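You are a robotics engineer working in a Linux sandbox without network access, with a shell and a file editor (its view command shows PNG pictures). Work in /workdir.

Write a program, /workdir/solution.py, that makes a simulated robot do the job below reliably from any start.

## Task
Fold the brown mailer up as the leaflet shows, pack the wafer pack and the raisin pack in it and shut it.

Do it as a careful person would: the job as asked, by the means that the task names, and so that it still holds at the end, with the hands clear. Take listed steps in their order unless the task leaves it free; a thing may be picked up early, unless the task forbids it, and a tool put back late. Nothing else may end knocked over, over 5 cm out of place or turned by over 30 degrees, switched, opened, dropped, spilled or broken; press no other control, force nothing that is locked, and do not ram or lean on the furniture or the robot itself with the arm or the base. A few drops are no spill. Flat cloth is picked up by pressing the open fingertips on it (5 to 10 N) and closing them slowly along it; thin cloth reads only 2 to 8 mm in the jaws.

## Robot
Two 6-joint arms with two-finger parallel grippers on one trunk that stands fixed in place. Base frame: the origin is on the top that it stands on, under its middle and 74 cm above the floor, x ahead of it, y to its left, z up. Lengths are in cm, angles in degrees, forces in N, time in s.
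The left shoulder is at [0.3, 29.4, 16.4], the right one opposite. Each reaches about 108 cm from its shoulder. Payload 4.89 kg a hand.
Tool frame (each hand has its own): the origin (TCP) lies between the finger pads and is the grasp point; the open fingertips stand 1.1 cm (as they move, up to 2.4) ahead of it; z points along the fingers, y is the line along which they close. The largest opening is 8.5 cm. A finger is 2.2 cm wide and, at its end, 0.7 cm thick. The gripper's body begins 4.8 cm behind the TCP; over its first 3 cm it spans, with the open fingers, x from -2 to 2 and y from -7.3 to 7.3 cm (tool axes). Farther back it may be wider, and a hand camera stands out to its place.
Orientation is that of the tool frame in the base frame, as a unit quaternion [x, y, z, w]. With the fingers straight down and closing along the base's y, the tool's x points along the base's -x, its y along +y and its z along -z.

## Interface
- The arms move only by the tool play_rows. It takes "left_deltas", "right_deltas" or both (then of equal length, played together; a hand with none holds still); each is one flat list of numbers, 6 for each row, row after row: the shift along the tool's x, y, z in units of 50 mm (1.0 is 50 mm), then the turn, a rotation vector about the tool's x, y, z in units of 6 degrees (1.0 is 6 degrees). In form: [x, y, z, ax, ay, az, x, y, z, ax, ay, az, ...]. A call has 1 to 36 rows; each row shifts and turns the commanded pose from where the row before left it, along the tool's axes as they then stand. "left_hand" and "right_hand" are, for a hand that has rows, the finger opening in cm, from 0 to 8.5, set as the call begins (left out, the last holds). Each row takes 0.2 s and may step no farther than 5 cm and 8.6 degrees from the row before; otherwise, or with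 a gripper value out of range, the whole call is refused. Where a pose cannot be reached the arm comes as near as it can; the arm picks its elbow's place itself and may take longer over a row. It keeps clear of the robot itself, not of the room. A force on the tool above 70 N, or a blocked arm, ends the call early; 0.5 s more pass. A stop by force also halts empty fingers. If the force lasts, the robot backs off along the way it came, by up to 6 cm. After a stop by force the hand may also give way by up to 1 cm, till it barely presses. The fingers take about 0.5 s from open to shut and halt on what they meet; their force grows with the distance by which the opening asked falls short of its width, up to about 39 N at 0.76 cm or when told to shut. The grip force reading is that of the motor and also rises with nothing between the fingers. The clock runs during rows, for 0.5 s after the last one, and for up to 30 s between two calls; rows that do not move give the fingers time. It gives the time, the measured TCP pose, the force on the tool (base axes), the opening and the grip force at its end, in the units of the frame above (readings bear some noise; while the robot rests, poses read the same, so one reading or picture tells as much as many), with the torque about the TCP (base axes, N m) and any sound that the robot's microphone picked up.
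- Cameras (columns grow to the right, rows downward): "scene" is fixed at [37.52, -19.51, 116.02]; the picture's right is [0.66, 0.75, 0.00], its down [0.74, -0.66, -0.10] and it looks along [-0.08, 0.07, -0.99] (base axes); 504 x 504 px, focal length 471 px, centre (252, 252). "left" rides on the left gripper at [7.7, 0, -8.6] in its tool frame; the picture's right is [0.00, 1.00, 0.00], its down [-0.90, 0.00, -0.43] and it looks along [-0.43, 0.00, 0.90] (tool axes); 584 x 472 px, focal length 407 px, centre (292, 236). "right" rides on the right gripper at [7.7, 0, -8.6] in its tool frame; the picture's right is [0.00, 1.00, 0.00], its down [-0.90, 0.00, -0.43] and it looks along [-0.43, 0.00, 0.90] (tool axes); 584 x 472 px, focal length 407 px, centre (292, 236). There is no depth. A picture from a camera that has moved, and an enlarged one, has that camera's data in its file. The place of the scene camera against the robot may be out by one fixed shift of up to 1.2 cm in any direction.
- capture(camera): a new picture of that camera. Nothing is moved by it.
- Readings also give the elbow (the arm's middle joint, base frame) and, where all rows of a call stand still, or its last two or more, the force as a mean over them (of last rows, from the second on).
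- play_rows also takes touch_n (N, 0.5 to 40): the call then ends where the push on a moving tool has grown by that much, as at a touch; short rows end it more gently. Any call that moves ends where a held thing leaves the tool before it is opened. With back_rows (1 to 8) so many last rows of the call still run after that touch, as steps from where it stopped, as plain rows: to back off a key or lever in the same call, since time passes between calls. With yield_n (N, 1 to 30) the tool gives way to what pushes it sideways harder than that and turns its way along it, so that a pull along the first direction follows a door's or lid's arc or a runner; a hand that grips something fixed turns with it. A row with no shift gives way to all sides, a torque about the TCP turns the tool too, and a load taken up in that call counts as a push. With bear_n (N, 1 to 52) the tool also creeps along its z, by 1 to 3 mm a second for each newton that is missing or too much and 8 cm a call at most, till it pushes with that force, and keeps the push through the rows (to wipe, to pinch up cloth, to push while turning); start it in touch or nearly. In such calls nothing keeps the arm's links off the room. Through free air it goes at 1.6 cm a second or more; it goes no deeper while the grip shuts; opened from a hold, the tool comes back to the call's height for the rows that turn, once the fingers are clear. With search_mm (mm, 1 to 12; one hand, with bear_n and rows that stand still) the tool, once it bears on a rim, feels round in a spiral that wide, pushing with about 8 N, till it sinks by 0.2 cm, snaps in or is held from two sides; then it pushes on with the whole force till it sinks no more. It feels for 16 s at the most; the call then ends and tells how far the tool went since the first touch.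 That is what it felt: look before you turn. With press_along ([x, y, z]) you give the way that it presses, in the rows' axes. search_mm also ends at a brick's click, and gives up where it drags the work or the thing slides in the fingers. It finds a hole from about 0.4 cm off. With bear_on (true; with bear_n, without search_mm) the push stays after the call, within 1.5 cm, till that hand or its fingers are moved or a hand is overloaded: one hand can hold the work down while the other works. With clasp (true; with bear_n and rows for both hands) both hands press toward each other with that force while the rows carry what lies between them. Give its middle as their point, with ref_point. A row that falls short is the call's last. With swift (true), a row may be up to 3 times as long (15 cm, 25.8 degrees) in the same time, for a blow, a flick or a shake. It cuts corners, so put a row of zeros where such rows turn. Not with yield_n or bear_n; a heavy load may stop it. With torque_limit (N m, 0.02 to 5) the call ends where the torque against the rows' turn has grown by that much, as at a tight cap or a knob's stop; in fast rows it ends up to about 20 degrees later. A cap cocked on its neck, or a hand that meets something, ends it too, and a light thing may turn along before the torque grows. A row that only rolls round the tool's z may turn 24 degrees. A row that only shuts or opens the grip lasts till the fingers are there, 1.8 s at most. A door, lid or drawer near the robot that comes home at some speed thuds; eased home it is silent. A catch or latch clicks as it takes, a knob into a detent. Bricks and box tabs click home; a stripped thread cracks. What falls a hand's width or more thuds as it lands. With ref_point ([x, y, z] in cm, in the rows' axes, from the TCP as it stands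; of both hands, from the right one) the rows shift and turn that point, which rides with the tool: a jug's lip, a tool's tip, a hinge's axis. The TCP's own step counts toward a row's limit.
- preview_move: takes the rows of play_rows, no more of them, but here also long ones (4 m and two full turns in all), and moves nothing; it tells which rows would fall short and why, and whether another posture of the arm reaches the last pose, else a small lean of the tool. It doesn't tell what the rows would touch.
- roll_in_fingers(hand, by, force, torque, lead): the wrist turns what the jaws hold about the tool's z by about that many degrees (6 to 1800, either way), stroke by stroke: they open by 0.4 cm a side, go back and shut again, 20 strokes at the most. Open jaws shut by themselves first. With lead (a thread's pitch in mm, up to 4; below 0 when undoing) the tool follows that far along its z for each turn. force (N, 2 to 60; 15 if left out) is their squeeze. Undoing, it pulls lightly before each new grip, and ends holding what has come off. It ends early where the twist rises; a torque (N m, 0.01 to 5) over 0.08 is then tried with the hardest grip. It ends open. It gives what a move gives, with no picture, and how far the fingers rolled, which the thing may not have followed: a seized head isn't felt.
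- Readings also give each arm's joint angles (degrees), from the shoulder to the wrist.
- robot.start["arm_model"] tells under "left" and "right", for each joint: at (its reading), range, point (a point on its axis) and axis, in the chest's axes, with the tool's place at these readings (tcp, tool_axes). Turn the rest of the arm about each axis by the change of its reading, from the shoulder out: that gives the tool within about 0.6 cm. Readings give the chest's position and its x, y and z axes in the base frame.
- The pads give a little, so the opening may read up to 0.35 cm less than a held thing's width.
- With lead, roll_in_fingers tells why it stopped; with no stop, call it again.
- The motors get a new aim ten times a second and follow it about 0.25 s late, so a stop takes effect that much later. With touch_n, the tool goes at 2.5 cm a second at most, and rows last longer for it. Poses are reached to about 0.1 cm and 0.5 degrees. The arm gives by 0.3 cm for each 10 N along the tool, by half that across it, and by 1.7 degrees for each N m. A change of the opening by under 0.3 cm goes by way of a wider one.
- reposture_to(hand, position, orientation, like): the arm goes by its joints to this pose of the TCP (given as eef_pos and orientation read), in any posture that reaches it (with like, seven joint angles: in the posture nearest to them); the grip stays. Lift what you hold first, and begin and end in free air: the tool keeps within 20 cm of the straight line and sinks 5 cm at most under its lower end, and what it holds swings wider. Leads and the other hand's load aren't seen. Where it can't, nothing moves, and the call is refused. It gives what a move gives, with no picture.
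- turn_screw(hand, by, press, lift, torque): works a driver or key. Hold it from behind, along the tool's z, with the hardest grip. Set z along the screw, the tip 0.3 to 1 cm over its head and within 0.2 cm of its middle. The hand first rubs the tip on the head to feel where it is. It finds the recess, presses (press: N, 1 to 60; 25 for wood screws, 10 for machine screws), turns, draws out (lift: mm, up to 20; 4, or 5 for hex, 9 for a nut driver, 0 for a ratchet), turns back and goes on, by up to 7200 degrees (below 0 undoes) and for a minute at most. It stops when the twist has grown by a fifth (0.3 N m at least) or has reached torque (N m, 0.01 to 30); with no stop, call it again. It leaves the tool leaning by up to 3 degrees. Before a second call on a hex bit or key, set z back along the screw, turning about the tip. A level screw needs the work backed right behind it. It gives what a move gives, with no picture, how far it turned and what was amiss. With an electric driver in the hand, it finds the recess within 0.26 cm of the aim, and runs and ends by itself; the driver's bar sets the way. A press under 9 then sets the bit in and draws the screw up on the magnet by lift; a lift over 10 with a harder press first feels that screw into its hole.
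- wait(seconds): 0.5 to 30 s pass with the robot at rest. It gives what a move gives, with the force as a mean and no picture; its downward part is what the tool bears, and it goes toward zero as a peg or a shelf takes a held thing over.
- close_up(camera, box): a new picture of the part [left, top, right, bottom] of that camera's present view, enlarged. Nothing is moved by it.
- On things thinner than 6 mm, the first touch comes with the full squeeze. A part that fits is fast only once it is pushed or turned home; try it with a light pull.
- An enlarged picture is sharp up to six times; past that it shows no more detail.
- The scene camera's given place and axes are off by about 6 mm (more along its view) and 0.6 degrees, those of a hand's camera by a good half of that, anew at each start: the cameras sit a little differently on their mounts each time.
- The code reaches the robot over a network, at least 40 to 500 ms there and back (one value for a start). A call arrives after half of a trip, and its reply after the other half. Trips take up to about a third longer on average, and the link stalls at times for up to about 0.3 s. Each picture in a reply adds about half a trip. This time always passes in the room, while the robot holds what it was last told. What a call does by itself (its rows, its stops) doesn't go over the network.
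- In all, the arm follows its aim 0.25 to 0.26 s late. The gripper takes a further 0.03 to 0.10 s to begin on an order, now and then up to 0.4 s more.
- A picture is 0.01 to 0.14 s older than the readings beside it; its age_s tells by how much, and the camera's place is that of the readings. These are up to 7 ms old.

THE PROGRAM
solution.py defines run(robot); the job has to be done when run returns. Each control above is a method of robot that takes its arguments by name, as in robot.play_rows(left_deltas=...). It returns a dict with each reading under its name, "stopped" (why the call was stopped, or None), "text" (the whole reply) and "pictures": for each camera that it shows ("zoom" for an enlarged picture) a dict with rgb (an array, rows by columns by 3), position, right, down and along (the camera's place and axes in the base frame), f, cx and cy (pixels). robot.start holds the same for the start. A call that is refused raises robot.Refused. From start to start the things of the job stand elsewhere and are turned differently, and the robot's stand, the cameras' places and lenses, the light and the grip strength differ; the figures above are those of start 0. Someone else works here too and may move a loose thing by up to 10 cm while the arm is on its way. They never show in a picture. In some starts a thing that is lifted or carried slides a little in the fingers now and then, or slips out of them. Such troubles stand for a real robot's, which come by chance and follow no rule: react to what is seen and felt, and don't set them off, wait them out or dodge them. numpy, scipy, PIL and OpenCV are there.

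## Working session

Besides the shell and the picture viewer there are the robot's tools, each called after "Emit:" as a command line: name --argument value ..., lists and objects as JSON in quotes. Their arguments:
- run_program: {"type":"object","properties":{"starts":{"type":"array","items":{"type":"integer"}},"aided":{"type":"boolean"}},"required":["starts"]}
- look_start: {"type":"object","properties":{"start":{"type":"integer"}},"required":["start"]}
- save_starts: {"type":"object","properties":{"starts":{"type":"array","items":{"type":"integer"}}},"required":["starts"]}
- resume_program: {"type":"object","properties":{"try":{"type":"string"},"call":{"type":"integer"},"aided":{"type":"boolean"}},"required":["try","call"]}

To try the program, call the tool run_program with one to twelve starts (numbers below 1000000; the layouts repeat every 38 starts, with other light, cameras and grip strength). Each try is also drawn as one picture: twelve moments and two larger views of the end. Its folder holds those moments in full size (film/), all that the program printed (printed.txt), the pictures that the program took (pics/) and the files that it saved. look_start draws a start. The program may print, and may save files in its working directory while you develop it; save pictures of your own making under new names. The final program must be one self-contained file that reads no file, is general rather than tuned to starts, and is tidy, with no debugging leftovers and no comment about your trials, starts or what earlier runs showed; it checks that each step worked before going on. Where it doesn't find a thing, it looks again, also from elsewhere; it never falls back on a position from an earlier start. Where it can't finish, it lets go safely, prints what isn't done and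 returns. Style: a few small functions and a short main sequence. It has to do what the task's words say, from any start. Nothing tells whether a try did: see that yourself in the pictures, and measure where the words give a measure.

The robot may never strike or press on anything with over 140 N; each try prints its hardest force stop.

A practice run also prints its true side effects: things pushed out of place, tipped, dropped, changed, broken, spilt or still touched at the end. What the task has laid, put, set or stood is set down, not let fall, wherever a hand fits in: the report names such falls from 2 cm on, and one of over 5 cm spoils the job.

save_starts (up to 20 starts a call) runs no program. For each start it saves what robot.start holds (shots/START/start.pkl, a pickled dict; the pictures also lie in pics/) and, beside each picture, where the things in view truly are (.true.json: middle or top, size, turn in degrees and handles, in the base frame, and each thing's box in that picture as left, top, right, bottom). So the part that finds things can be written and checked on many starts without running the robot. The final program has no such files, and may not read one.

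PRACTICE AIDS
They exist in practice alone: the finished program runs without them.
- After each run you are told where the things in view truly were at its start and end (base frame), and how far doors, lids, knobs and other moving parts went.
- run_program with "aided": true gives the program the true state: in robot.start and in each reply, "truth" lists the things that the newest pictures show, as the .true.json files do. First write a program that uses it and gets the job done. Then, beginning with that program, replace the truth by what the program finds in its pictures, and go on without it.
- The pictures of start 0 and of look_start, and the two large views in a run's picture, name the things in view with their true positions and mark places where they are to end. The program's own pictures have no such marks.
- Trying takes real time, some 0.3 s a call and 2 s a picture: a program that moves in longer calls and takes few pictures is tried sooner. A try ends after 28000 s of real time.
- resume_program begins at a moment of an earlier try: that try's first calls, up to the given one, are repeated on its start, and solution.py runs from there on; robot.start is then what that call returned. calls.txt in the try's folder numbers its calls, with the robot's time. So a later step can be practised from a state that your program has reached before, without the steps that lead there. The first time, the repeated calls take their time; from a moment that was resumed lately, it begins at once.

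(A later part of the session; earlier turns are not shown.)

```bash
cd /workdir && sed -n 800,1120p dev/prog.py
```

```text
        mailer = find_blank(cell, panels(flap=50), place)
    places = [(21, 19, 87) if backwards else (27, 16, 84)]
    place = drag_blank(cell, near, panels(flap=50 * backwards), mailer, places, packs)
    mailer = find_blank(cell, panels(50, 50 * backwards), place)
    check((abs(unflat(mailer) - place) < (2, 2, 5)).all(), "the blank did not follow the hand")
    return near, near.facing(mailer), not backwards


# ---------------------------------------------------------------- front and back wall

def pusher(crease, camera, lean, angle, radius=4.8):
    """Shut fingers against the outside of a wall that stands at that angle."""
    half = 1.1 if camera == 0 else 0.7
    x, z = HINGE + radius * polar(angle) + (0.15 + half * abs(polar(angle + lean)[1])) * polar(angle - 90)
    return crease @ tips((x, 0, z), down(camera, 0, lean))


def overbend(hand, crease, camera, leans, start):
    """Bends a wall so far past upright that it springs back to upright. crease() is its crease's frame."""
    def at(angle):
        return pusher(crease(), camera, np.interp(angle, (100, 135), leans), angle)
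    angle = top = 156
    hand.go(*[at(a) for a in (55, 70, 85, 100, 115, 130, 140) if a >= start], cm=1.2)
    for _ in range(5):
        hand.go(at(angle), cm=0.3, still=3)
        short = np.degrees((inv(crease()) @ (hand.pose - at(top)))[[0, 2], 3] @ polar(top - 90) / 4.8)
        if short < 1.4 or np.linalg.norm(hand.force) > 40:
            break
        angle += min(5, short + 1)
    check(short < 6 and np.linalg.norm(hand.force) > 2, "a wall could not be bent over")
    hand.cell.wait(2)
    hand.go(*[at(a) for a in (145, 130, 115, 100, 85, 70)], cm=1.5)


def raise_back_wall(hand, mailer, flap_is_flat):
    """Lifts the lid by the tuck flap, and with it the back wall, then bends the wall over from behind."""
    hand.make_way()
    held = hold(hand.other, mailer, hold_pose(-3.5, -2.5, -90, 35))
    flap = Flap(held() @ flat(-3, 22.89, 90), 5.66, -1)
    if flap_is_flat:
        scoop(hand, flap)
    else:
        hand.travel(flap.under(25), 5)
    take(hand, flap)

    def lifted(angle):
        return move(*mailer[:3, :3] @ (0, *17.24 * (polar(angle) - (1, 0)))) @ flap.pinch()

    def behind(y, z, lean):
        return held() @ tips((-5, y, z), down(90, 90, lean))
    hand.go(*map(lifted, (10, 20, 35, 55, 75, 88, 100, 108)), cm=1.5)
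    hand.cell.wait(3)
    hand.go(*map(lifted, (88, 75, 65)), cm=2)
    check(hand.opening > 0.1, "the lid slipped from the jaws")
    hand.back_off(5)
    hand.cell.height = HIGH
    hand.travel(behind(26, 9, 12), 0, 26)
    hand.go(behind(24, 4.5, 12), behind(18, 4.5, 5), behind(10, 4.5, 0), cm=2)
    overbend(hand, lambda: held() @ flat(-5, 5.65, 90), 0, (0, 30), 100)
    hand.go(behind(19, 4.5, 0), behind(24, 9, 12), behind(24, 26, 12))
    return held()


def raise_front_wall(hand, mailer):
    held = hold(hand.other, mailer, hold_pose(-16.5, 0, 180, 20))
    hand.travel(pusher(held() @ flat(-2, -5.65, -90), 90, 20, 25, 7), 0)
    overbend(hand, lambda: held() @ flat(-2, -5.65, -90), 90, (20, 20), 55)
    hand.go(move(z=10) @ hand.aim)
    return held()


# ---------------------------------------------------------------- ears and side walls

# The shut fingertips' x, y, z; the wrist's lean outward and to the front; the camera's azimuth.
BACK_EAR = [(14.7, 11, 1.8, 38, 10, 0), (12.9, 11, 1.5, 43, 9, 0), (13.0, 7.8, 1.5, 45, 6, 0), (13.3, 6.2, 1.7, 46, 8, 0),
            (13.1, 4.2, 1.9, 45, 18, -12), (12.0, 2.6, 2.1, 36, 26, -40), (10.4, 1.9, 2.2, 24, 26, -70),
            (8.8, 1.9, 2.2, 18, 25, -90), (7.3, 2.5, 2.2, 18, 23, -90), (6.4, 3.8, 2.2, 18, 22, -90)]
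FRONT_EAR = [(10.6, -10.6, 1.3, 5, 24, -90), (11.0, -8.8, 1.3, 5, 24, -90), (12.8, -6.9, 1.3, 10, 20, -90),
             (13.3, -4.8, 1.4, 16, 14, -90), (12.4, -2.8, 1.6, 20, 6, -90), (10.2, -2.0, 2.4, 20, 0, -90),
             (9, -1.9, 3, 18, -2, -90), (7.5, -2.3, 3, 17, -4, -90), (6.6, -3.3, 3, 17, -6, -90)]
# The outer and the inner wall's angles while they rise on one pad.
RISE = [(0, 37), (0, 50), (4, 65), (15, 85), (32, 102), (50, 120), (70, 140), (84, 154)]
# The inner fingertip's x and z and the wrist's lean while it rolls the inner wall down.
CURL = [(19.5, 13, 10), (19.3, 8.3, 10), (15.2, 8.6, 10), (10.6, 9.8, 15), (7.7, 8.6, 22), (6.9, 7.3, 25), (6.6, 5.8, 15), (7.0, 4.7, 5)]
FLOOR_HOLD = tips((-6.5, -1, 0.9), rx(12) @ ry(-25) @ down(-90))
WALL_HOLD = tips((-9, 0.3, 2.2), down(90, -90, 30))


def fold_ears(hand, held):
    for keys, height in ((BACK_EAR, HIGH), (FRONT_EAR, 11)):
        path = [tips((x, y, z), rx(front) @ ry(out) @ down(camera)) for x, y, z, out, front, camera in keys]
        hand.travel(held() @ path[0], 0, height)
        for part in path[1:5], path[5:]:
            hand.go(*[held() @ pose for pose in part], cm=1.2)
        hand.cell.wait(2)
        hand.go(*[held() @ pose for pose in (path[-2], path[-3], path[-4], move(z=6) @ path[-4])], cm=1.5)


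def roll_side(hand, held):
    """Raises the outer wall and rolls the inner wall over the ears. Returns held() moved to where the wall was felt."""
    flap = Flap(held() @ move(16.31, -0.2), 6.17, -1)
    drawn = flap.crease
    scoop(hand, flap)

    def felt():
        return held() @ inv(drawn) @ flap.crease

    def wall(y=-0.7):
        return Flap(felt() @ move(y=y), 6.17, -1)
    hand.go(*[wall(-0.2).under(inner, HINGE + (9.33, 0) + 6.98 * polar(outer)) for outer, inner in RISE], cm=0.9)
    hand.cell.wait(1)
    hand.go(*[wall().at(point, 5) for point in ((9, 13), (14, 14.5), (21, 14))], cm=2)
    hand.go(*[wall().at((x, z), lean, 4.3, -1) for x, z, lean in CURL[:2]], opening=4.3)
    for part in CURL[2:4], CURL[4:]:
        hand.go(*[wall().at((x, z), lean, 4.3, -1) for x, z, lean in part], cm=0.8)
    for opening, z in (3.2, 4.2), (2.2, 3.9), (1.4, 3.7), (0, 3.6):
        hand.go(wall().at((9.05, z), 0, opening, 0), cm=0.3, opening=opening)
    check(0.7 < hand.opening < 1.5, "a side wall did not roll over its ears")
    return felt


def seat_tabs(hand, held):
    """Pushes the doubled wall down and pinches it by turns until its tabs click into the floor."""
    def at(z):
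        return held() @ tips((9, 3, z), down(-90, -90, 36))
    hand.grip(2)
    hand.go(at(3.2), cm=0.8, deg=5)
    hand.clicks, pinch, z = 0, True, 2.4
    for _ in range(14):
        if pinch:
            hand.grip(0)
            hand.grip(1.05)
        if hand.clicks >= 2:
            break
        hand.go(at(z), cm=0.2)
        pinch = hand.force[2] > 30 and hand.clicks < 2
        z -= 0.15 if pinch else 0.4
    hand.go(at(3.5), cm=0.5, opening=3)
    hand.go(at(3.5) @ move(z=-7))
    check(hand.clicks, "a side wall's tabs did not click home")


def fold_side(hand, held):
    fold_ears(hand, held)
    held = roll_side(hand, held)
    seat_tabs(hand, held)
    return held()


def take_over(hand, mailer):
    """This hand pinches the finished side wall at the mailer's +X, and the other one lets go."""
    pose = mailer @ FLIP_X @ WALL_HOLD
    hand.travel(pose @ move(z=-7), 4, LOW)
    hand.go(pose)
    hand.grip(0)
    check(0.7 < hand.opening < 1.3, "the jaws missed a side wall")
    if hand.other.opening > 0.2:
        hand.other.back_off(3)
    hand.other.rest()


def slide_box(hand, place, newtons=25):
    """The hand that pinches a side wall slides the box to the other hand's place for it, and holds it down."""
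    mailer = hand.other.side @ flat(*place)
    if hand.force[2] > 8:
        hand.go(move(z=0.03 * hand.force[2]) @ hand.aim, cm=0.3, still=2)
    hand.aim = hand.pose
    hand.go(mailer @ WALL_HOLD, cm=2, deg=4)
    check(hand.opening > 0.7, "the box slipped from the jaws")
    if newtons:
        hand.press(newtons)
    return hand.holding(mailer)


# ---------------------------------------------------------------- the lid

# The middle between the fingertips, across the open lid and out of its plane, while a wing is folded.
WING = [(16, -3.2), (11.9, -3.2), (12, -1.2), (11.7, 0.7), (10.5, 2.3), (8.4, 3.2), (6.5, 3.3), (5.5, 2.5)]
BRACE = move(8.85, 0, 6.9) @ down(0, 0, 24) @ move(1.1) @ tips((0, 0, 0), np.eye(4), 8.5)


def lid(mailer, slope):
    """The frame of the lid, with its origin on the hinge, when it stands so far above level."""
    return mailer @ move(0, 5.65, HINGE[1]) @ rx(84) @ move(y=6.28) @ rx(96 - slope)


def fold_wing(hand, held):
    """Folds a wing flat onto the lid, from where it springs back to square."""
    frame = lid(held(), 114)

    def at(x, out, opening=5):
        return frame @ tips((x, 4.9, out - opening / 2), rz(112) @ rx(-90), opening)
    hand.travel(at(*WING[0]), 5)
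    hand.go(*[at(*key) for key in WING[1:]], cm=1)
    for opening in 3, 1.5, 0.8:
        hand.go(at(5.3, opening / 2 + 0.15, opening), cm=0.5, opening=opening)
    hand.cell.wait(2)
    hand.go(*[at(*key) for key in (*WING[:4:-1], (13, 3.2))], cm=0.8, opening=5)


def fold_tuck_flap(hand, held):
    crease = lid(held(), 116) @ move(4.5, 10.96)

    def at(angle, out=1.2):
        return crease @ rx(angle) @ tips((0, out, 0), rx(90))
    hand.travel(at(0, 8), 7)
    hand.go(at(0))
    hand.grip(0)
    check(hand.opening > 0.1, "the jaws missed the tuck flap")
    hand.go(*map(at, (20, 40, 60, 80, 100, 112)), cm=1.5)
    hand.cell.wait(2)
    hand.go(*map(at, (100, 85, 65)), cm=1.5)
    hand.grip(3.4)
    hand.go(at(65, 7.5), move(z=8) @ at(65, 7.5))


def straddle(mailer, slope, lag):
    """One fingertip on the lid and one on the flap, bent past square; the tool lags behind the lid. Also gives the opening."""
    opening = 3.2 * polar(105)[1] / polar(lag)[0]
    corner = lid(mailer, slope) @ move(2, 11.11, -0.15)
    return corner @ tips((0, *3.2 * polar(105)), rx(90 - lag), opening, 1), opening


def shut(hand, mailer):
    """The other hand braces a side wall's rim; this one swings the lid down with the flap held in, and presses it home."""
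    def pressing(slope, steepness=90):
        return lid(mailer, slope) @ tips((2, 7.2, -0.15), rx(90 + slope - steepness), 4.4, -1)
    hand.make_way()
    hand.other.travel(move(z=0.5) @ mailer @ FLIP_X @ BRACE, 8.5)
    hand.other.press(30)
    pose, opening = straddle(mailer, 116, 5)
    hand.travel(pose @ move(z=-6), opening)
    hand.go(pose, cm=1)
    for slope, lag in (95, 5), (75, 15), (55, 25), (35, 35), (18, 45):
        pose, opening = straddle(mailer, slope, lag)
        hand.go(straddle(mailer, slope + 9, lag - 5)[0], pose, cm=1.2, opening=opening)
    hand.go(pressing(14, 75), pressing(10), cm=0.7, deg=5)
    hand.go(pressing(-0.5), cm=0.4, still=5)
    hand.go(move(z=4) @ hand.aim, cm=0.8)


# ---------------------------------------------------------------- packing

def look_into(hand, mailer, name):
    """The pack's place in the box's frame, or None where it isn't seen there."""
    seen = spot_pack(hand.cell.look(hand.name), name, 1.2)
    place = seen and (inv(mailer) @ seen[0])[:2, 3]
    return place if seen and (abs(place) < (7, 5)).all() else None


def put_in(cell, mailer, name, y, slid):
    """Brings the pack in over a side wall, sets it down at y and slides it back from there. Returns the hand."""
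    def deliver(hand, grasp, span, way):
        over, spot = way[-1] @ grasp, move(*mailer[:2, 1] * (y + 4), -2.7) @ way[-1] @ grasp
        poses = [frame @ grasp for frame in way[:5]] + [move(z=6) @ way[4] @ grasp, move(z=6) @ over, move(z=8.5) @ spot]
        if carry(hand, span, poses, spot):
            hand.go(move(*mailer[:2, 1] * slid, 0.1) @ hand.aim, cm=0.5)
        hand.grip(span + 0.8)
        hand.go(raised(hand.aim, 10), raised(over, 12))
        return look_into(hand, mailer, name) is not None
    return move_pack(cell, name, lambda side: [(unflat(mailer)[2], *[(mailer @ move(x, -4))[:2, 3] for x in (20 * side, 0)])], deliver)


def push_back(hand, mailer):
    """Pushes the wafer pack to the back of the box, where the open jaws don't fit."""
    def at(y, z):
        return mailer @ tips((0, y, z), down(-90, 90, 5))
    hand.travel(at(-3.7, 9), 0)
    hand.go(at(-3.7, 0.9), cm=2)
    hand.go(at(-0.7, 0.9), at(-2.5, 2), cm=0.7)
    hand.go(at(-3.7, 10))


def pack_box(cell, mailer):
    cell.box = np.c_[placed(mailer, np.array([(x, y, z) for x in (-5, 0, 5) for y, z in ((0, 2), (7, 10), (9, 16))])), [6] * 9]
    for hand in cell.hands:
        hand.make_way()
    cell.height = LOW
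    push_back(put_in(cell, mailer, "wafer", 0, 0), mailer)
    put_in(cell, mailer, "raisin", -2.7, 0.9).make_way()
    cell.height = HIGH


# ---------------------------------------------------------------- the job

def fold_box(near, mailer, flap_is_flat):
    """Folds the walls, the sides and the lid's flaps; returns the box's frame."""
    far, x = near.other, 27 if flap_is_flat else 22
    mailer = raise_front_wall(near, raise_back_wall(near, mailer, flap_is_flat)) @ FLIP_X
    far.rest()
    take_over(far, fold_side(far, hold(near, mailer, FLOOR_HOLD, opening=0)))
    fold_side(near, slide_box(far, (x, -16, 89)))
    near.rest()
    held = slide_box(far, (x, -7, 50))
    fold_wing(near, held)
    fold_tuck_flap(near, held)
    take_over(near, held())
    fold_wing(far, slide_box(near, (x, -7, 50)))
    far.make_way()
    mailer = slide_box(near, (min(x, 25), -4, 115), 0)() @ FLIP_X
    near.back_off(3)
    return mailer


def run(robot):
    cell = Cell(robot)
    near, mailer, flap_is_flat = fetch(cell)
    mailer = fold_box(near, mailer, flap_is_flat)
    pack_box(cell, mailer if np.linalg.det(mailer) > 0 else mailer @ FLIP_X)
    shut(near, mailer)
    for hand in near, near.other:
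        hand.make_way()
```

```bash
cd /workdir && cat dev/sol.sh && cat dev/trace_dev.py && cat dev/mock.py && cat dev/allmock.sh && cat dev/lay.py && cat /tmp/e.py; cat /tmp/dbg.py; ls runs | tail -8; nproc
```

```text
# usage: sol.sh [try call]
if [ -n "$1" ]; then R="('$1',$2)"; else R=None; fi
cat > /workdir/solution.py <<F
import sys; sys.path.insert(0,'/workdir/dev')
import trace_dev
def run(robot): trace_dev.traced(robot,trace_dev.prog.run,$R)
F
"""logging proxy for practice runs"""
import sys,traceback,re,pickle,numpy as np
sys.path.insert(0,'/workdir/dev')
import prog
SKIP=('run','play','go','fold_box','<lambda>','<listcomp>','<genexpr>','wait','look')
def where():
    st=[f.name for f in traceback.extract_stack() if f.filename.endswith('prog.py')]
    return [n for n in st if n not in SKIP]
f=lambda v,d=1:','.join(f'{x:.{d}f}' for x in v)
def notes(r):
    t=r.get('text','')
    keep=[l.strip() for l in t.split('\n') if l.strip() and not re.match(r'\s*(time_s|left_|right_|chest|truth|picture|stops so far|left joints|right joints|hardest press)',l)]
    return ' | '.join(keep)
class Proxy:
    def __init__(s,robot,resume=None,shots=()):
        s.old=pickle.load(open(f'/workdir/runs/{resume[0]}/replies.pkl','rb'))[:resume[1]+1] if resume else [('start',{},robot.start)]
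        s.rec=s.old[:1]; s.r=robot; s.start=s.old[0][2]; s.Refused=robot.Refused; s.n=0; s.log=open('log.txt','w'); s.ang={}; s.pos={}; s.top=None; s.acc={}; s.shots=shots; s.t=0
    def say(s,*a): print(*a,file=s.log,flush=True)
    def __getattr__(s,name):
        def call(**k):
            w=where(); top='>'.join(w[:2]) if w and w[0] in('fetch','fold_side','pack_box') else (w or [''])[0]
            if top!=s.top:
                s.flush(); s.top=top; s.first=s.n+1
            if s.n+1<len(s.old):
                n0,k0,r=s.old[s.n+1]
                if n0!=name or set(k0)!=set(k) or any(np.shape(k0[a])!=np.shape(k[a]) or (k0[a]!=k[a] if isinstance(k[a],str) else np.abs(np.subtract(k0[a],k[a],dtype=float)).max()>0.02) for a in k): print('DIVERGED at',s.n+1,w); raise SystemExit
            else: r=getattr(s.r,name)(**k)
            s.rec.append((name,k,dict(r)))
            s.n+=1; s.t=r.get('time_s',s.t)
            ch=[]
            for t in r.get('truth') or []:
                n=t['name']
                if 'now' in t:
                    a=''.join(x[0] for x in n.split()[2:]) if n.split()[-1]!='lid' else 'lid'
                    if abs(t['now']-s.ang.get(a,0))>1.5: s.ang[a]=t['now']; ch.append(f"{a}={t['now']:.0f}"); s.acc[a]=ch[-1]
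                elif 'centre' in t and 'yaw' in t and len(n.split())==2:
                    v=np.r_[t['centre'],t['yaw']]; a={'brown':'M','wafer':'W','raisin':'R'}.get(n.split()[0],'Leaf')
                    if a not in s.pos or (abs(v-s.pos[a])>(0.15,0.15,0.15,0.9)).any():
                        s.pos[a]=v; ch.append(f"{a}({f(v[:3])},{v[3]:.0f}"+(f" tilt{t['tilt']}" if t.get('tilt') else '')+')'); s.acc[a]=ch[-1]
            hs=[h for h in('left','right') if h+'_deltas' in k]
            d=' '.join(f"{h[0]}:{f(r[h+'_eef_pos'])} F{f(r[h+'_contact_force'],0)} o{r[h+'_opening']}" for h in hs)
            x=notes(r) if name=='play_rows' else ''
            x=re.sub(r'stopped in row (\d+) \(\w+ hand\): the force on the tool changed.*',r'touch \1',x); x=re.sub(r'stopped in row (\d+) \(\w+ hand\): the held thing left.*',r'left-tool \1',x)
            if x and not re.fullmatch(r'(heard: [click, ]*)?( \| )?((touch|left-tool) \d+)?',x) and s.n+1>len(s.old): print('   !',s.n,w[-2:],x[:260])
            s.say(s.n,'>'.join(w[-2:]),name if name!='play_rows' else '',k.get('camera',''),d,'|',*ch,('!! '+x[:230]) if x else '')
            return r
        return call
    def flush(s):
        if s.top is not None and s.n+1>=len(s.old): print(f'[{s.first}-{s.n}] {s.t:.0f}s',s.top,*s.acc.values())
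        s.acc={}
def watch(P,*names):
    def wrapf(n,fn):
        def g(*a,**k):
            r=fn(*a,**k); v=r[0] if isinstance(r,tuple) and len(r)==2 and isinstance(r[0],np.ndarray) else r
            P.say('    =',n,f(prog.unflat(v),2) if isinstance(v,np.ndarray) and v.shape==(4,4) else f(v,2) if isinstance(v,(np.ndarray,tuple)) else v,r[1] if v is not r else ''); return r
        return g
    for n in names: setattr(prog,n,wrapf(n,getattr(prog,n)))
def traced(robot,fn,resume=None):
    P=Proxy(robot,resume); watch(P,'fit','measure_blank','find_blank','spot_pack','search_blank','look_into','land')
    try: fn(P)
    except Exception as e:
        print('FAILED',repr(e),'@','>'.join(f'{x.name}:{x.lineno}' for x in traceback.extract_tb(e.__traceback__)[1:]))
    P.flush(); pickle.dump(P.rec,open('replies.pkl','wb'))
"""kinematic dry run: python dev/mock.py starts..."""
import sys,pickle,time,copy,traceback,json,os; sys.path.insert(0,'/workdir/dev')
import prog
from prog import *
from lay import things
EXTRA=json.load(open('/workdir/dev/extra.json')) if os.path.exists('/workdir/dev/extra.json') else {}
def where():
    st=[f.name for f in traceback.extract_stack() if f.filename.endswith('prog.py')]
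    return '>'.join([n for n in st if n not in('run','play','go','fold_box','fold_side','<lambda>')][-3:])
class Robot:
    def __init__(s,n):
        s.start=pickle.load(open(f'/workdir/shots/{n}/start.pkl','rb')); s.r={k:v for k,v in s.start.items() if k!='pictures'}; s.t=0; s.calls=0; s.low={}
        T=things(n); s.P={k:flat(*T[k+' pack']['centre'][:2],T[k+' pack']['yaw']) if k+' pack' in T else flat(*EXTRA.get(f'{n}{k}',(18,36*(1 if (k=='raisin')==(T['brown mailer']['yaw']>0) else -1),30))) for k in PACKS}
        s.M=flat(*T['brown mailer']['centre'][:2],T['brown mailer']['yaw']); s.leaf=T.get('mailer leaflet'); s.q={}; s.log=[]
    def wait(s,seconds): s.t+=seconds+0.3; return s.r
    def play_rows(s,**k):
        h='left' if 'left_deltas' in k else 'right'; hand=s.cell.hands[h=='right']; R=np.reshape(k[h+'_deltas'],(-1,6)); P=hand.pose; s.t+=0.2*len(R)+0.8; s.calls+=1
        assert len(R)<=36 and np.linalg.norm(R[:,:3],axis=1).max()<=1 and np.linalg.norm(R[:,3:],axis=1).max()<=8.6/6
        oth=hand.other.balls(hand.other.joints); w=where(); feet=s.cell.leaflet_feet; q0=hand.joints
        for r in R:
            D=move(*r[:3]*5); D[:3,:3]=Rotation.from_rotvec(r[3:]*6,degrees=True).as_matrix(); P=P@D
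            c=hand.clearances(P,oth); q=hand.solve(P)
            if q is None: print('UNREACHABLE',w); raise SystemExit
            if abs(q-q0).max()>100: c[0]=-50
            q0=q
            if s.leaf:
                B=hand.balls(q); L=placed(inv(flat(*s.leaf['centre'][:2],s.leaf['yaw'])),B[:,:3]); c[4]=(np.max([(0.5*L[:,2]-(L[:,1]+9.65))/1.12,L[:,2]-26.5,abs(L[:,0])-21],axis=0)-B[:,3]).min()
            for i,n in enumerate('lim self post other leaf wall box low'.split()):
                if c[i]<-0.6 and s.calls>6 and not (w.startswith(('raise_back','raise_front')) and n=='leaf' and c[i]>-1.2): s.low[(w,h[0],n)]=min(s.low.get((w,h[0],n),9),c[i])
        s.r=dict(s.r,text='click, click',stopped=None); s.r[h+'_eef_pos']=P[:3,3]; s.r[h+'_orientation']=Rotation.from_matrix(P[:3,:3]).as_quat(); s.r[h+'_contact_force']=[0,0,0]
        if h+'_hand' in k: s.r[h+'_opening']=k[h+'_hand']+(0.7 if 'pick' in w else 0) or (0 if 'hold>travel' in w else 0.9)
        return s.r
def dry(n,verbose=False):
    R=Robot(n); saved=dict(vars(prog)); init=Cell.__init__; look=Cell.look
    def ini(s,r): init(s,r); R.cell=s
    Cell.__init__=ini; Cell.look=lambda s,c:{'cam':c}
    def chk(ok,t):
        if not ok and any(w in t for w in('reach','way','view')): raise Failure(t)
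    prog.check=chk; prog.search_blank=lambda p:unflat(R.M); prog.fit=lambda p,s,pl:np.r_[unflat(R.M),0]; prog.match=lambda *a:(1,1)
    prog.spot_pack=lambda p,name,z=0:(R.P[name],True)
    def scoop(hand,flap,height=14):
        hand.travel(flap.at((flap.length+0.5,1.2)),5,height); hand.go(flap.at((flap.length-0.7,0))); hand.go(flap.at(flap.length*polar(68))); hand.go(flap.under(25)); R.t+=14
    prog.scoop=scoop
    def drag(*a,**k):
        p=saved['drag_blank'](*a,**k); R.M=flat(*p); R.log.append('drag '+a[1].name[0]); return p
    prog.drag_blank=drag
    def nudge(cell,m):
        saved['nudge'](cell,m); spot=m@move(y=14 if m[0,1]>0 else -2); way=np.array([18 if m[0,1]>0 else 26,np.clip(spot[1,3],-12,12)])-spot[:2,3]; R.M=move(*0.9*way)@R.M; R.log.append('nudge')
    prog.nudge=nudge
    def pick(name,pack,hand,grasp,span,way):
        r=saved['pick'](name,pack,hand,grasp,span,way)
        if r[0]: R.P[name]=move(z=-3)@way[-1]
        y=abs(way[-1][1,3]); R.log.append(f"{name[0]}{'P' if y>40 else 'H' if y>20 else 'B'}:{hand.name[0]}{np.degrees(np.arccos(-grasp[2,2])):.0f}"+(f"t{wrap(unflat(grasp@ry(0)@rz(90))[2],90):.0f}" if abs(grasp[0,1]*grasp[1,1])>0.01 else '')+('' if r[0] else '!')); return r
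    prog.pick=pick
    t=time.time()
    try: prog.run(R); end='ok'
    except Failure as e: end='FAIL '+str(e)+' @'+'>'.join(f.name for f in traceback.extract_tb(e.__traceback__)[2:])
    vars(prog).update(saved); Cell.__init__=init; Cell.look=look
    print(n,end,f'{R.t:.0f}s {R.calls} calls cpu {time.time()-t:.0f}',' '.join(R.log),'|',' '.join(f'{w}:{h}:{k}={v:.1f}' for (w,h,k),v in R.low.items()),flush=True)
if __name__=='__main__':
    for n in sys.argv[1:]: dry(int(n))
cd /workdir; n=$#; h=$(( (n+1)/2 ))
(timeout 560 python dev/mock.py ${@:1:$h} > /tmp/m1.txt 2>&1 & timeout 560 python dev/mock.py ${@:$h+1} > /tmp/m2.txt 2>&1; wait); cat /tmp/m1.txt /tmp/m2.txt | sed 's/raise_back_wall>overbend:l:other=-2.0//'
import json,glob,numpy as np
def things(s):
    out={}
    for f in glob.glob(f'/workdir/shots/{s}/pics/*.true.json'):
        for t in json.load(open(f))['things']: out[t['name']]=t
    return out
if __name__=='__main__':
    for s in range(38):
        T=things(s); r=[]
        for n in ('brown mailer','wafer pack','raisin pack'):
            t=T.get(n); r.append(f"{t['centre'][0]:5.1f} {t['centre'][1]:5.1f} {t['yaw']:5.0f}" if t else ' '*17)
        o=[(n,t.get('centre'),t.get('yaw'),t.get('size')) for n,t in T.items() if not n.startswith(('brown','wafer','raisin'))]
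        print(s,' | '.join(r),o)
import sys,pickle; sys.path.insert(0,'/workdir/dev')
from prog import *
np.set_printoptions(precision=1,suppress=True,linewidth=160)
for run in sys.argv[1:]:
    rec=pickle.load(open(f'/workdir/runs/{run}/replies.pkl','rb'))
    class R: start=rec[0][2]
    cell=Cell(R); ext=[]
    for i,(n,k,r) in enumerate(rec):
        if 'left_eef_pos' not in r: continue
        cell.reading=r
        for h in cell.hands:
            B=h.balls(h.joints); ext.append(((B[:,0]-B[:,3]).min(),i,h.name,(B[:,0]+B[:,3]).max()))
            if 'leant' in r.get('text','') and h.name+'_deltas' in k: print(i,h.name,r[h.name+'_elbow'],r[h.name+'_joint angles'],'xmin',ext[-1][0],B[np.argmin(B[:,0]-B[:,3])])
    print(run,sorted(set((round(a,1),h) for a,i,h,_ in ext))[:8],'max',max(e[3] for e in ext))
import sys; sys.path.insert(0,'/workdir/dev')
import mock, prog
from prog import *
np.set_printoptions(precision=1,suppress=True,linewidth=160)
route=Hand.route
def r(s,start,goal,height):
    o=s.other.balls(s.other.joints)
    try: return route(s,start,goal,height)
    except Failure:
        print(s.name,'other',s.other.pose[:3,3],s.other.joints,'lim self post other leaf wall box low')
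        for q in np.linspace(s.solve(start),s.solve(goal),9):
            P=raised(proper(s.side@links(q)[-1]),height); print(P[:3,3],P[:3,2],q,s.clearances(P,o))
        raise
Hand.route=r
mock.dry(int(sys.argv[1]))
070_start5
071_start5
072_start5
073_start5
074_start5
075_start5
076_start12
076_start5
2
```

```bash
cd /workdir && python dev/lay.py; cat dev/top.py; cat dev/sheet.py
```

```text
0  20.2  -4.2   116 |  24.1 -45.0   150 |  14.6  26.0    54 []
1  21.0   3.2    86 |  19.1 -32.2   162 |  12.1  28.7    75 []
2  23.4   1.5    79 |   4.3 -23.6  -137 |  12.0  24.4     4 []
3  11.4  12.9   -92 |  32.3  46.7    67 |                   [('mailer leaflet', [51.6, 21.2, 13.3], -78.0, [42.0, 19.3, 26.5])]
4  25.2  -0.4    95 |  21.2 -43.3   131 |  23.7  37.1    -5 []
5  29.7  -0.6    94 |  29.3 -33.9   156 |  23.6  42.6  -154 []
6  16.3   7.2    84 |  22.5 -25.5   172 |  19.5  36.7   -61 []
7  28.4   5.2    69 |  23.8 -33.2    87 |  24.9  32.3   -28 []
8  11.8   9.8   -91 |  23.8  39.0  -170 |  13.7 -24.8    22 [('mailer leaflet', [52.1, 10.2, 13.3], -99.0, [42.0, 19.3, 26.5])]
9  20.3  -1.1   121 |  10.4 -27.7   -47 |  14.4  24.7   116 []
10  22.7   3.5   108 |  20.3 -25.2  -175 |  27.8  35.8  -163 []
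11  28.1   8.2    95 |   8.0 -26.7  -161 |  14.5  29.9    90 []
12  17.0   4.3    89 |  26.9 -27.5    26 |  17.8  36.5   130 []
13  24.7   9.5   107 |  22.8 -32.3  -167 |  20.8  39.0     1 []
14  16.5   0.3    68 |  16.3 -31.7    69 |  13.4  21.3   166 []
15  18.4   9.5    58 |  22.1 -26.5   -86 |                   []
16  23.0   4.9    79 |  11.3 -26.0    72 |  -0.5  26.5   141 []
17   5.0 -21.1  -128 |   6.8  12.9  -156 |                   [('mailer leaflet', [45.8, -7.5, 13.3], -78.0, [42.0, 19.3, 26.5])]
18   0.0  17.4   -70 |  25.1  51.0   156 |  22.7 -19.8    79 [('mailer leaflet', [47.2, 11.3, 13.3], -81.0, [42.0, 19.3, 26.5])]
19  24.2   1.6    71 |                   |  24.1  29.0   -84 []
20  22.7   1.0    64 |  28.6 -32.3   163 |  32.0  32.5   119 []
21  22.1  -6.1    68 |   3.9 -26.9   -88 |  23.5  37.3  -160 []
22  23.7 -12.0    75 |  33.2 -38.3   -79 |  22.5  30.6    48 []
23  15.1   5.6    68 |   0.9 -26.5   -56 |  20.6  37.6   -91 []
24  27.5  -6.3    77 |                   |  23.0  33.6   -99 []
25  24.4   2.2   116 |  15.3 -26.8   129 |  28.5  36.5   -52 []
26  24.1   9.4   114 |  15.4 -23.7    71 |                   []
27   3.6  21.3  -107 |  26.7  40.0    22 |  13.0  -6.1    10 [('mailer leaflet', [48.4, 2.0, 13.3], -89.0, [42.0, 19.3, 26.5])]
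28  22.5   5.2   107 |   9.9 -26.2  -124 |  24.6  38.6   135 []
29  24.9  11.2    88 |   7.1 -21.7    42 |  19.8  40.1   130 []
30  18.6  10.0    75 |  13.8 -21.3    91 |                   []
31  24.1  -3.3    82 |  27.8 -35.1    61 |  18.7  28.5   177 []
32  20.1  -4.6    98 |  -0.3 -29.1   -40 |   2.2  27.4   -69 []
33   0.9  17.6  -107 |  29.2  49.3    37 |   7.9 -20.4    50 [('mailer leaflet', [46.0, 3.1, 13.3], -89.0, [42.0, 19.3, 26.5])]
34  16.9 -11.1   110 |  15.7 -62.7   -44 |  23.0  13.1    12 []
35   7.6  18.0   -62 |  23.8  54.4   173 |  27.4 -16.0   150 [('mailer leaflet', [47.1, 7.4, 13.3], -96.0, [42.0, 19.3, 26.5])]
36  12.8  -6.9   -96 |  13.1  26.3   158 |  20.6 -40.7    24 [('mailer leaflet', [52.6, -10.2, 13.3], -101.0, [42.0, 19.3, 26.5])]
37   3.6 -20.9   -77 |  23.9  19.9   163 |  21.0 -39.1    71 [('mailer leaflet', [44.5, -11.6, 13.3], -90.0, [42.0, 19.3, 26.5])]
import sys; sys.path.insert(0,'/workdir/dev')
import cv2, numpy as np
from lay import things
half=[(0,-11.87),(9,-11.87),(9,-11.75),(11.7,-11.5),(14.05,-10.05),(14.05,-5.9),(9.3,-5.85),(15.63,-5.78),(16.3,-5.35),(22.5,-5.1),(22.5,5.1),(16.3,5.35),(15.63,5.78),(9.3,5.85),(14.1,5.95),(14.1,10.05),(11.7,11.5),(9,11.75),(8.45,11.93),(8.22,12.15),(9.5,12.55),(10.9,13.4),(12.3,14.8),(13.65,16.7),(13.65,20.2),(8.45,22.2),(8.45,22.89),(7.95,22.89),(7.95,27),(6.4,28.55),(0,28.55)]
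OUT=np.array(half+[(-x,y) for x,y in half[::-1]])
def place(P,x,y,yaw):
    c,s=np.cos(np.radians(yaw)),np.sin(np.radians(yaw)); return P@np.array([[c,s],[-s,c]])+(x,y)
def rect(a,b): return np.array([(-a,-b),(a,-b),(a,b),(-a,b)])/2
K=2.4
def px(P): P=np.atleast_2d(P); return np.round(np.stack([(70-P[:,1])*K,(65-P[:,0])*K],1)).astype(np.int32)
def view(s,extra=None):
    im=np.full((int(95*K),int(140*K),3),255,np.uint8)
    for x in range(-20,65,10): cv2.line(im,tuple(px((x,70))[0]),tuple(px((x,-70))[0]),(225,225,225))
    for y in range(-60,70,10): cv2.line(im,tuple(px((65,y))[0]),tuple(px((-30,y))[0]),(225,225,225))
    for n,t in things(s).items():
        if n=='brown mailer': cv2.fillPoly(im,[px(place(OUT,*t['centre'][:2],t['yaw']))],(110,160,200))
        elif n in('wafer pack','raisin pack','mailer leaflet'): cv2.fillPoly(im,[px(place(rect(*t['size'][:2]),*t['centre'][:2],t['yaw']))],{'w':(0,0,220),'r':(160,0,120),'m':(150,150,150)}[n[0]])
    for c,r in (((0,0),5),((6,42),7.5),((6,-42),7.5)): cv2.circle(im,tuple(px(c)[0]),int(r*K),(0,0,0),1)
    if extra is not None: cv2.polylines(im,[px(place(OUT,*extra))],True,(0,140,0))
    cv2.putText(im,str(s),(4,16),0,0.6,(0,0,0),2); cv2.rectangle(im,(0,0),(im.shape[1]-1,im.shape[0]-1),(0,0,0))
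    return im
if __name__=='__main__':
    ims=[view(int(s)) for s in sys.argv[1:]]
    while len(ims)%4: ims.append(ims[0]*0)
    cv2.imwrite('/tmp/a.png',np.vstack([np.hstack(ims[i:i+4]) for i in range(0,len(ims),4)]))
import sys,glob
from PIL import Image
out=sys.argv[1]; cols=int(sys.argv[2]); sc=float(sys.argv[3]); fs=sys.argv[4:]
ims=[Image.open(f).convert('RGB') for f in fs]
w=int(max(i.width for i in ims)*sc); h=int(max(i.height for i in ims)*sc)
W=Image.new('RGB',(w*cols,h*((len(ims)+cols-1)//cols)))
for k,i in enumerate(ims): W.paste(i.resize((int(i.width*sc),int(i.height*sc)),Image.LANCZOS),((k%cols)*w,(k//cols)*h))
W.save(out); print(fs)
```

```bash
cd /workdir && ls shots/12/pics runs/076_start12 runs/076_start12/film && python dev/sheet.py /tmp/a.png 4 0.75 shots/{12,5,14,23,3,17,27,37}/pics/*scene.png
```

```text
runs/076_start12:
calls.txt
film
film.png
log.txt
pics
printed.txt
replies.pkl
solution.py

runs/076_start12/film:
00_0s.png
01_11s.png
02_26s.png
03_36s.png
04_62s.png
05_72s.png
06_84s.png
07_100s.png
08_124s.png
09_143s.png
10_160s.png
11_185s.png

shots/12/pics:
000_left.json
000_left.png
000_left.true.json
000_right.json
000_right.png
000_right.true.json
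000_scene.json
000_scene.png
000_scene.true.json
['shots/12/pics/000_scene.png', 'shots/5/pics/000_scene.png', 'shots/14/pics/000_scene.png', 'shots/23/pics/000_scene.png', 'shots/3/pics/000_scene.png', 'shots/17/pics/000_scene.png', 'shots/27/pics/000_scene.png', 'shots/37/pics/000_scene.png']
```

View /tmp/a.png

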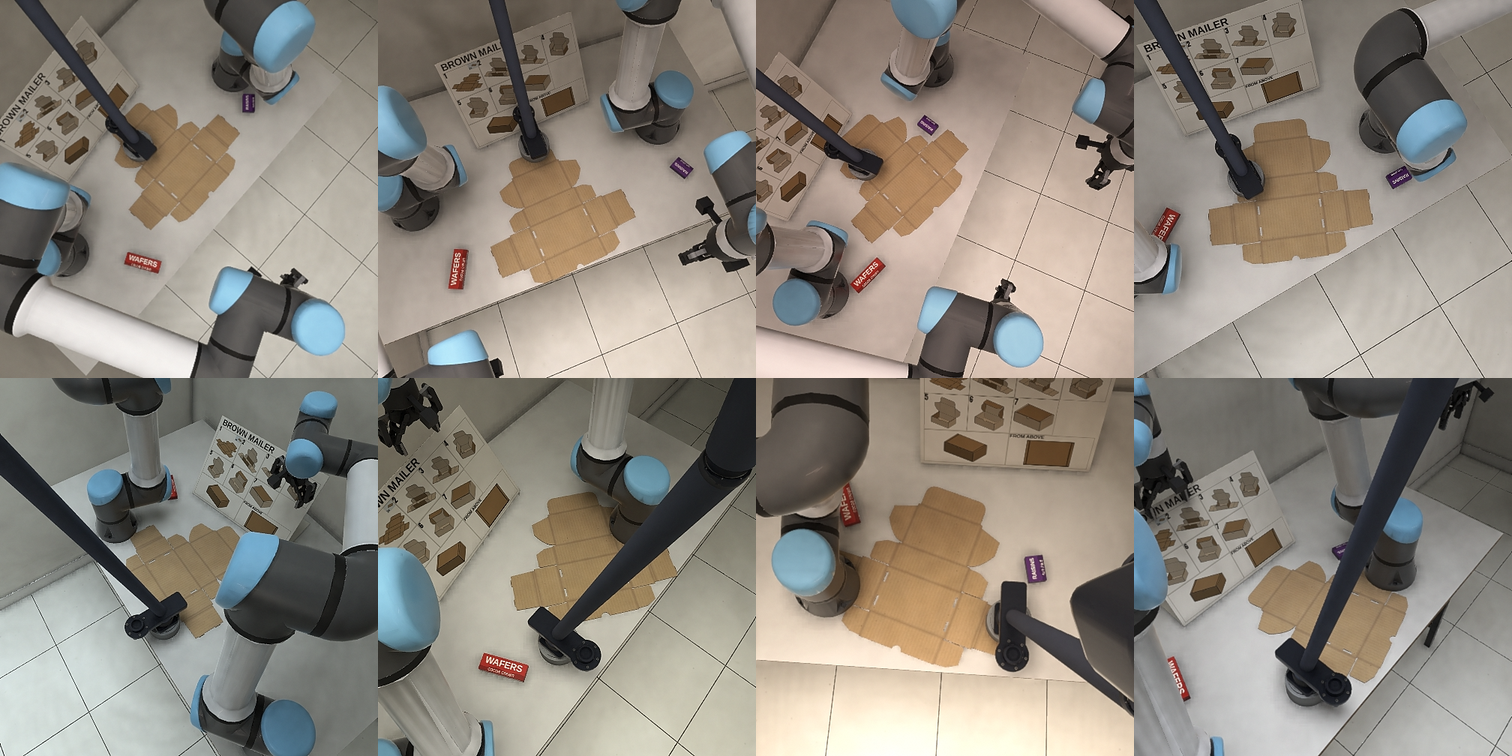

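```bash
cd /workdir && ls -l --time-style=full-iso runs/076_start5 runs/076_start12 runs/075_start5 runs/074_start5| cut -c24-; cat runs/076_start12/log.txt | cut -c1-220
```

```text
t   5522 1970-01-01 00:00:00.000000000 +0000 calls.txt
t   4096 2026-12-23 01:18:16.980291051 +0000 film
t 818053 1970-01-01 00:00:00.000000000 +0000 film.png
t   4096 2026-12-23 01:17:59.792583130 +0000 pics
t   1423 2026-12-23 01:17:58.992922089 +0000 printed.txt
t    621 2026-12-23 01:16:57.582195868 +0000 solution.py



t    5624 1970-01-01 00:00:00.000000000 +0000 calls.txt
t    4096 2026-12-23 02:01:31.520174533 +0000 film
t 1100886 1970-01-01 00:00:00.000000000 +0000 film.png
t   19358 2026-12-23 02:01:05.485159877 +0000 log.txt
t    4096 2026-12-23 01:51:52.703222709 +0000 pics
t    1173 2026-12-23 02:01:05.485159877 +0000 printed.txt
t     122 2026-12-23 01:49:36.419594874 +0000 solution.py



t     1741 1970-01-01 00:00:00.000000000 +0000 calls.txt
t     4096 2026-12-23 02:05:46.900163064 +0000 film
t  1128532 1970-01-01 00:00:00.000000000 +0000 film.png
t     5626 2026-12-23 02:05:24.780506511 +0000 log.txt
t     4096 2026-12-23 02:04:34.479635615 +0000 pics
t      798 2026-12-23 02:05:24.780506511 +0000 printed.txt
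t 13976777 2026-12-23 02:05:24.804164057 +0000 replies.pkl
t      127 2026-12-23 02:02:41.031861904 +0000 solution.py



t     7906 1970-01-01 00:00:00.000000000 +0000 calls.txt
t     4096 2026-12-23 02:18:40.552128321 +0000 film
t  1089023 1970-01-01 00:00:00.000000000 +0000 film.png
t    23390 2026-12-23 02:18:12.613007034 +0000 log.txt
t     4096 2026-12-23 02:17:18.046982117 +0000 pics
t     1717 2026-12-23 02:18:12.613007034 +0000 printed.txt
t 21215385 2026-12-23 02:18:12.656129573 +0000 replies.pkl
t      127 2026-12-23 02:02:41.501140454 +0000 solution.py
1 rest>travel   l:30.0,25.1,27.9 F1,0,-0 o8.53 | M(17.0,4.3,0.2,89) W(26.9,-27.5,0.9,26) R(17.8,36.5,0.9,130) 
2 rest>travel   l:30.0,25.0,28.1 F-0,0,1 o8.53 | 
3 rest>travel   r:30.0,-24.9,28.0 F-0,-0,0 o8.51 | 
4 rest>travel   r:30.0,-25.0,28.1 F0,-0,0 o8.51 | 
5 fetch>find_blank capture scene  | 
6 fetch>find_blank capture left  | 
7 fetch>find_blank capture right  | 
    = search_blank 17.00,4.00,88.00 
8 make_way>travel   l:34.0,35.9,36.0 F-0,0,0 o8.53 | 
9 make_way>travel   l:34.0,36.0,36.1 F1,-0,-1 o8.53 | 
10 view>travel   r:12.0,-2.8,32.9 F1,0,-0 o8.51 | 
11 view>travel   r:12.0,-2.8,32.9 F1,-1,-0 o8.51 | 
12 measure_blank>view capture right  | 
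    = fit 16.91,4.34,88.86,-0.09 
13 view>travel   r:20.6,11.1,32.0 F0,0,1 o8.51 | 
14 view>travel   r:20.6,11.1,31.8 F-1,-0,-1 o8.51 | 
15 measure_blank>view capture right  | 
    = fit 17.09,4.34,89.22,-0.06 
    = measure_blank 17.00,4.34,89.04 
    = find_blank 17.00,4.34,89.04 
16 fetch>find_pack capture scene  | 
    = spot_pack 26.96,-26.45,26.22 True
17 fetch>find_pack capture scene  | 
    = spot_pack None 
18 make_way>travel   r:33.7,-36.1,35.9 F-0,-0,0 o8.51 | 
19 make_way>travel   r:34.0,-36.0,36.0 F-0,0,0 o8.51 | 
20 view>travel   l:10.0,27.6,33.8 F1,-0,-0 o8.53 | !! the left upper arm leant on something, up to 145 N | stopped in row 14 (left hand): the arm was blocked (upper arm on something outside); the commanded pose is now th
21 make_way>travel   l:34.2,36.1,36.2 F0,0,1 o8.53 | 
22 make_way>travel   l:34.0,36.0,36.0 F-0,-0,0 o8.53 | 
23 view>travel   r:8.9,-27.7,33.6 F1,0,1 o8.51 | !! the right upper arm leant on something, up to 108 N | stopped in row 14 (right hand): the arm was blocked (upper arm on something outside); the commanded pose is now th
24 make_way>travel   r:33.9,-36.0,36.1 F-1,0,-0 o8.51 | !! the right upper arm leant on something, up to 14 N
25 make_way>travel   r:34.0,-36.0,36.0 F-0,0,1 o8.51 | 
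26 view>travel   l:30.4,39.0,31.9 F-0,-1,-0 o8.53 | 
27 view>travel   l:30.6,39.0,31.8 F-0,-0,1 o8.53 | 
28 find_pack>view capture left  | 
    = spot_pack 17.79,36.14,130.37 True
29 fetch>drag_blank capture scene  | 
    = fit 17.15,5.34,89.84,-1.85 
30 move_pack>find_pack capture scene  | 
    = spot_pack 27.00,-26.49,26.41 True
31 make_way>travel   l:34.0,36.0,36.0 F-0,-1,-0 o8.53 | 
32 make_way>travel   l:34.0,36.0,36.0 F0,0,0 o8.53 | 
33 pick>travel   r:30.2,-25.0,14.0 F0,-1,0 o8.51 | 
34 pick>travel   r:30.1,-24.9,13.5 F1,-1,0 o8.51 | 
35 move_pack>pick capture right  | 
    = spot_pack 26.97,-27.48,26.07 True
36 move_pack>pick   r:28.2,-26.8,5.7 F-0,-0,0 o8.51 | 
37 move_pack>pick   r:27.5,-27.2,2.9 F-0,-0,0 o8.51 | 
38 pick>grip   r:27.5,-27.2,2.9 F0,0,0 o3.94 | 
39 lay>carry   r:28.6,-45.6,5.9 F0,-0,0 o3.94 | W(28.0,-45.6,4.0,0) 
40 lay>carry   r:28.7,-45.5,3.9 F0,-1,-0 o3.94 | W(28.1,-45.5,1.9,0) 
41 lay>carry   r:28.6,-45.4,2.9 F0,1,1 o3.94 | W(28.0,-45.4,0.9,0) !! touch 6
42 back_off>grip   r:28.6,-45.4,2.9 F-0,-0,-0 o8.53 | 
43 lay>back_off   r:30.3,-45.4,9.8 F1,0,0 o8.53 | 
44 make_way>travel   r:34.1,-35.9,36.1 F0,0,-1 o8.53 | 
45 make_way>travel   r:34.0,-36.0,36.0 F0,1,1 o8.53 | 
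46 move_pack>find_pack capture scene  | 
    = spot_pack 17.14,37.22,130.40 True
47 pick>travel   l:22.8,30.4,14.1 F-1,0,-0 o8.53 | 
48 pick>travel   l:22.9,30.5,10.8 F1,0,0 o8.53 | 
49 move_pack>pick capture left  | 
    = spot_pack 17.59,36.71,130.18 True
50 move_pack>pick   l:19.9,34.0,5.0 F0,-1,-0 o8.53 | 
51 move_pack>pick   l:18.6,35.7,2.8 F-0,-0,0 o8.53 | 
52 pick>grip   l:18.6,35.7,2.8 F-1,0,-0 o4.19 | 
53 lay>carry   l:28.0,47.0,5.6 F2,0,0 o4.19 | R(28.0,45.8,3.8,-90) 
54 lay>carry   l:27.9,47.0,3.8 F-0,-0,-0 o4.19 | R(28.0,45.7,1.9,-90) 
55 lay>carry   l:28.0,47.1,2.7 F-0,1,-0 o4.19 | R(28.0,45.8,0.9,-90) !! touch 6
56 back_off>grip   l:28.1,47.0,2.8 F-0,0,0 o8.54 | 
57 lay>back_off   l:28.0,51.8,8.0 F1,0,0 o8.54 | 
58 make_way>travel   l:34.1,36.1,36.2 F0,0,-0 o8.54 | 
59 make_way>travel   l:34.0,36.0,36.0 F0,0,-0 o8.54 | 
60 hold>travel   r:19.0,-0.3,14.1 F-1,0,1 o8.53 | 
61 hold>travel   r:18.5,-0.3,2.3 F-0,1,1 o8.53 | 
62 hold>press   r:18.6,-0.3,1.8 F-2,-1,9 o8.54 | 
63 hold>press   r:18.6,-0.3,1.7 F-4,-1,39 o8.54 | 
64 fetch>drag_blank capture scene  | 
    = fit 17.15,5.19,89.12,-1.70 
65 land>travel   l:27.3,10.3,14.0 F0,-0,-1 o5.01 | 
66 land>travel   l:27.0,10.1,3.4 F0,0,1 o5.01 | 
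67 scoop>land   l:26.9,10.1,2.9 F1,1,-0 o5.01 | 
68 scoop>land   l:26.9,10.1,2.4 F0,1,0 o5.01 | !! touch 7
    = land 6.72,-0.01 
69 drag_blank>scoop   l:26.9,10.1,2.4 F-0,1,3 o5.01 | 
70 drag_blank>scoop   l:26.7,10.1,2.4 F2,-0,-1 o5.04 | !! touch 5
71 drag_blank>scoop   l:26.5,10.2,2.4 F10,1,-1 o5.14 | 
72 drag_blank>scoop   l:26.3,10.2,2.4 F14,5,-1 o5.17 | M(16.8,4.2,0.2,90) 
73 drag_blank>scoop   l:25.9,10.2,2.6 F4,2,7 o5.08 | 
74 land>travel   l:27.2,10.2,3.6 F0,-0,1 o5.01 | 
75 land>travel   l:27.2,10.2,3.5 F-0,0,-1 o5.01 | 
76 scoop>land   l:27.1,10.1,3.0 F-1,0,-0 o5.01 | 
77 scoop>land   l:27.2,10.1,2.4 F0,-0,1 o5.01 | !! touch 7
    = land 6.72,0.01 
78 drag_blank>scoop   l:27.2,10.1,2.4 F0,0,0 o5.01 | 
79 drag_blank>scoop   l:26.3,10.1,2.5 F0,1,2 o5.03 | !! touch 9
80 drag_blank>scoop   l:26.0,10.1,2.6 F4,0,6 o5.1 | 
81 land>travel   l:27.2,10.0,3.4 F-0,-0,1 o5.02 | 
82 land>travel   l:27.2,10.2,3.6 F0,-1,0 o5.02 | 
83 scoop>land   l:27.1,10.2,3.1 F-0,-0,0 o5.02 | 
84 scoop>land   l:27.2,10.2,2.4 F0,0,-0 o5.02 | !! touch 9
    = land 6.72,-0.02 
85 drag_blank>scoop   l:27.2,10.2,2.4 F-0,1,1 o5.02 | 
86 drag_blank>scoop   l:26.3,10.2,2.5 F-0,2,3 o5.05 | !! touch 10
87 drag_blank>scoop   l:26.0,10.2,2.6 F2,1,5 o5.05 | 
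```

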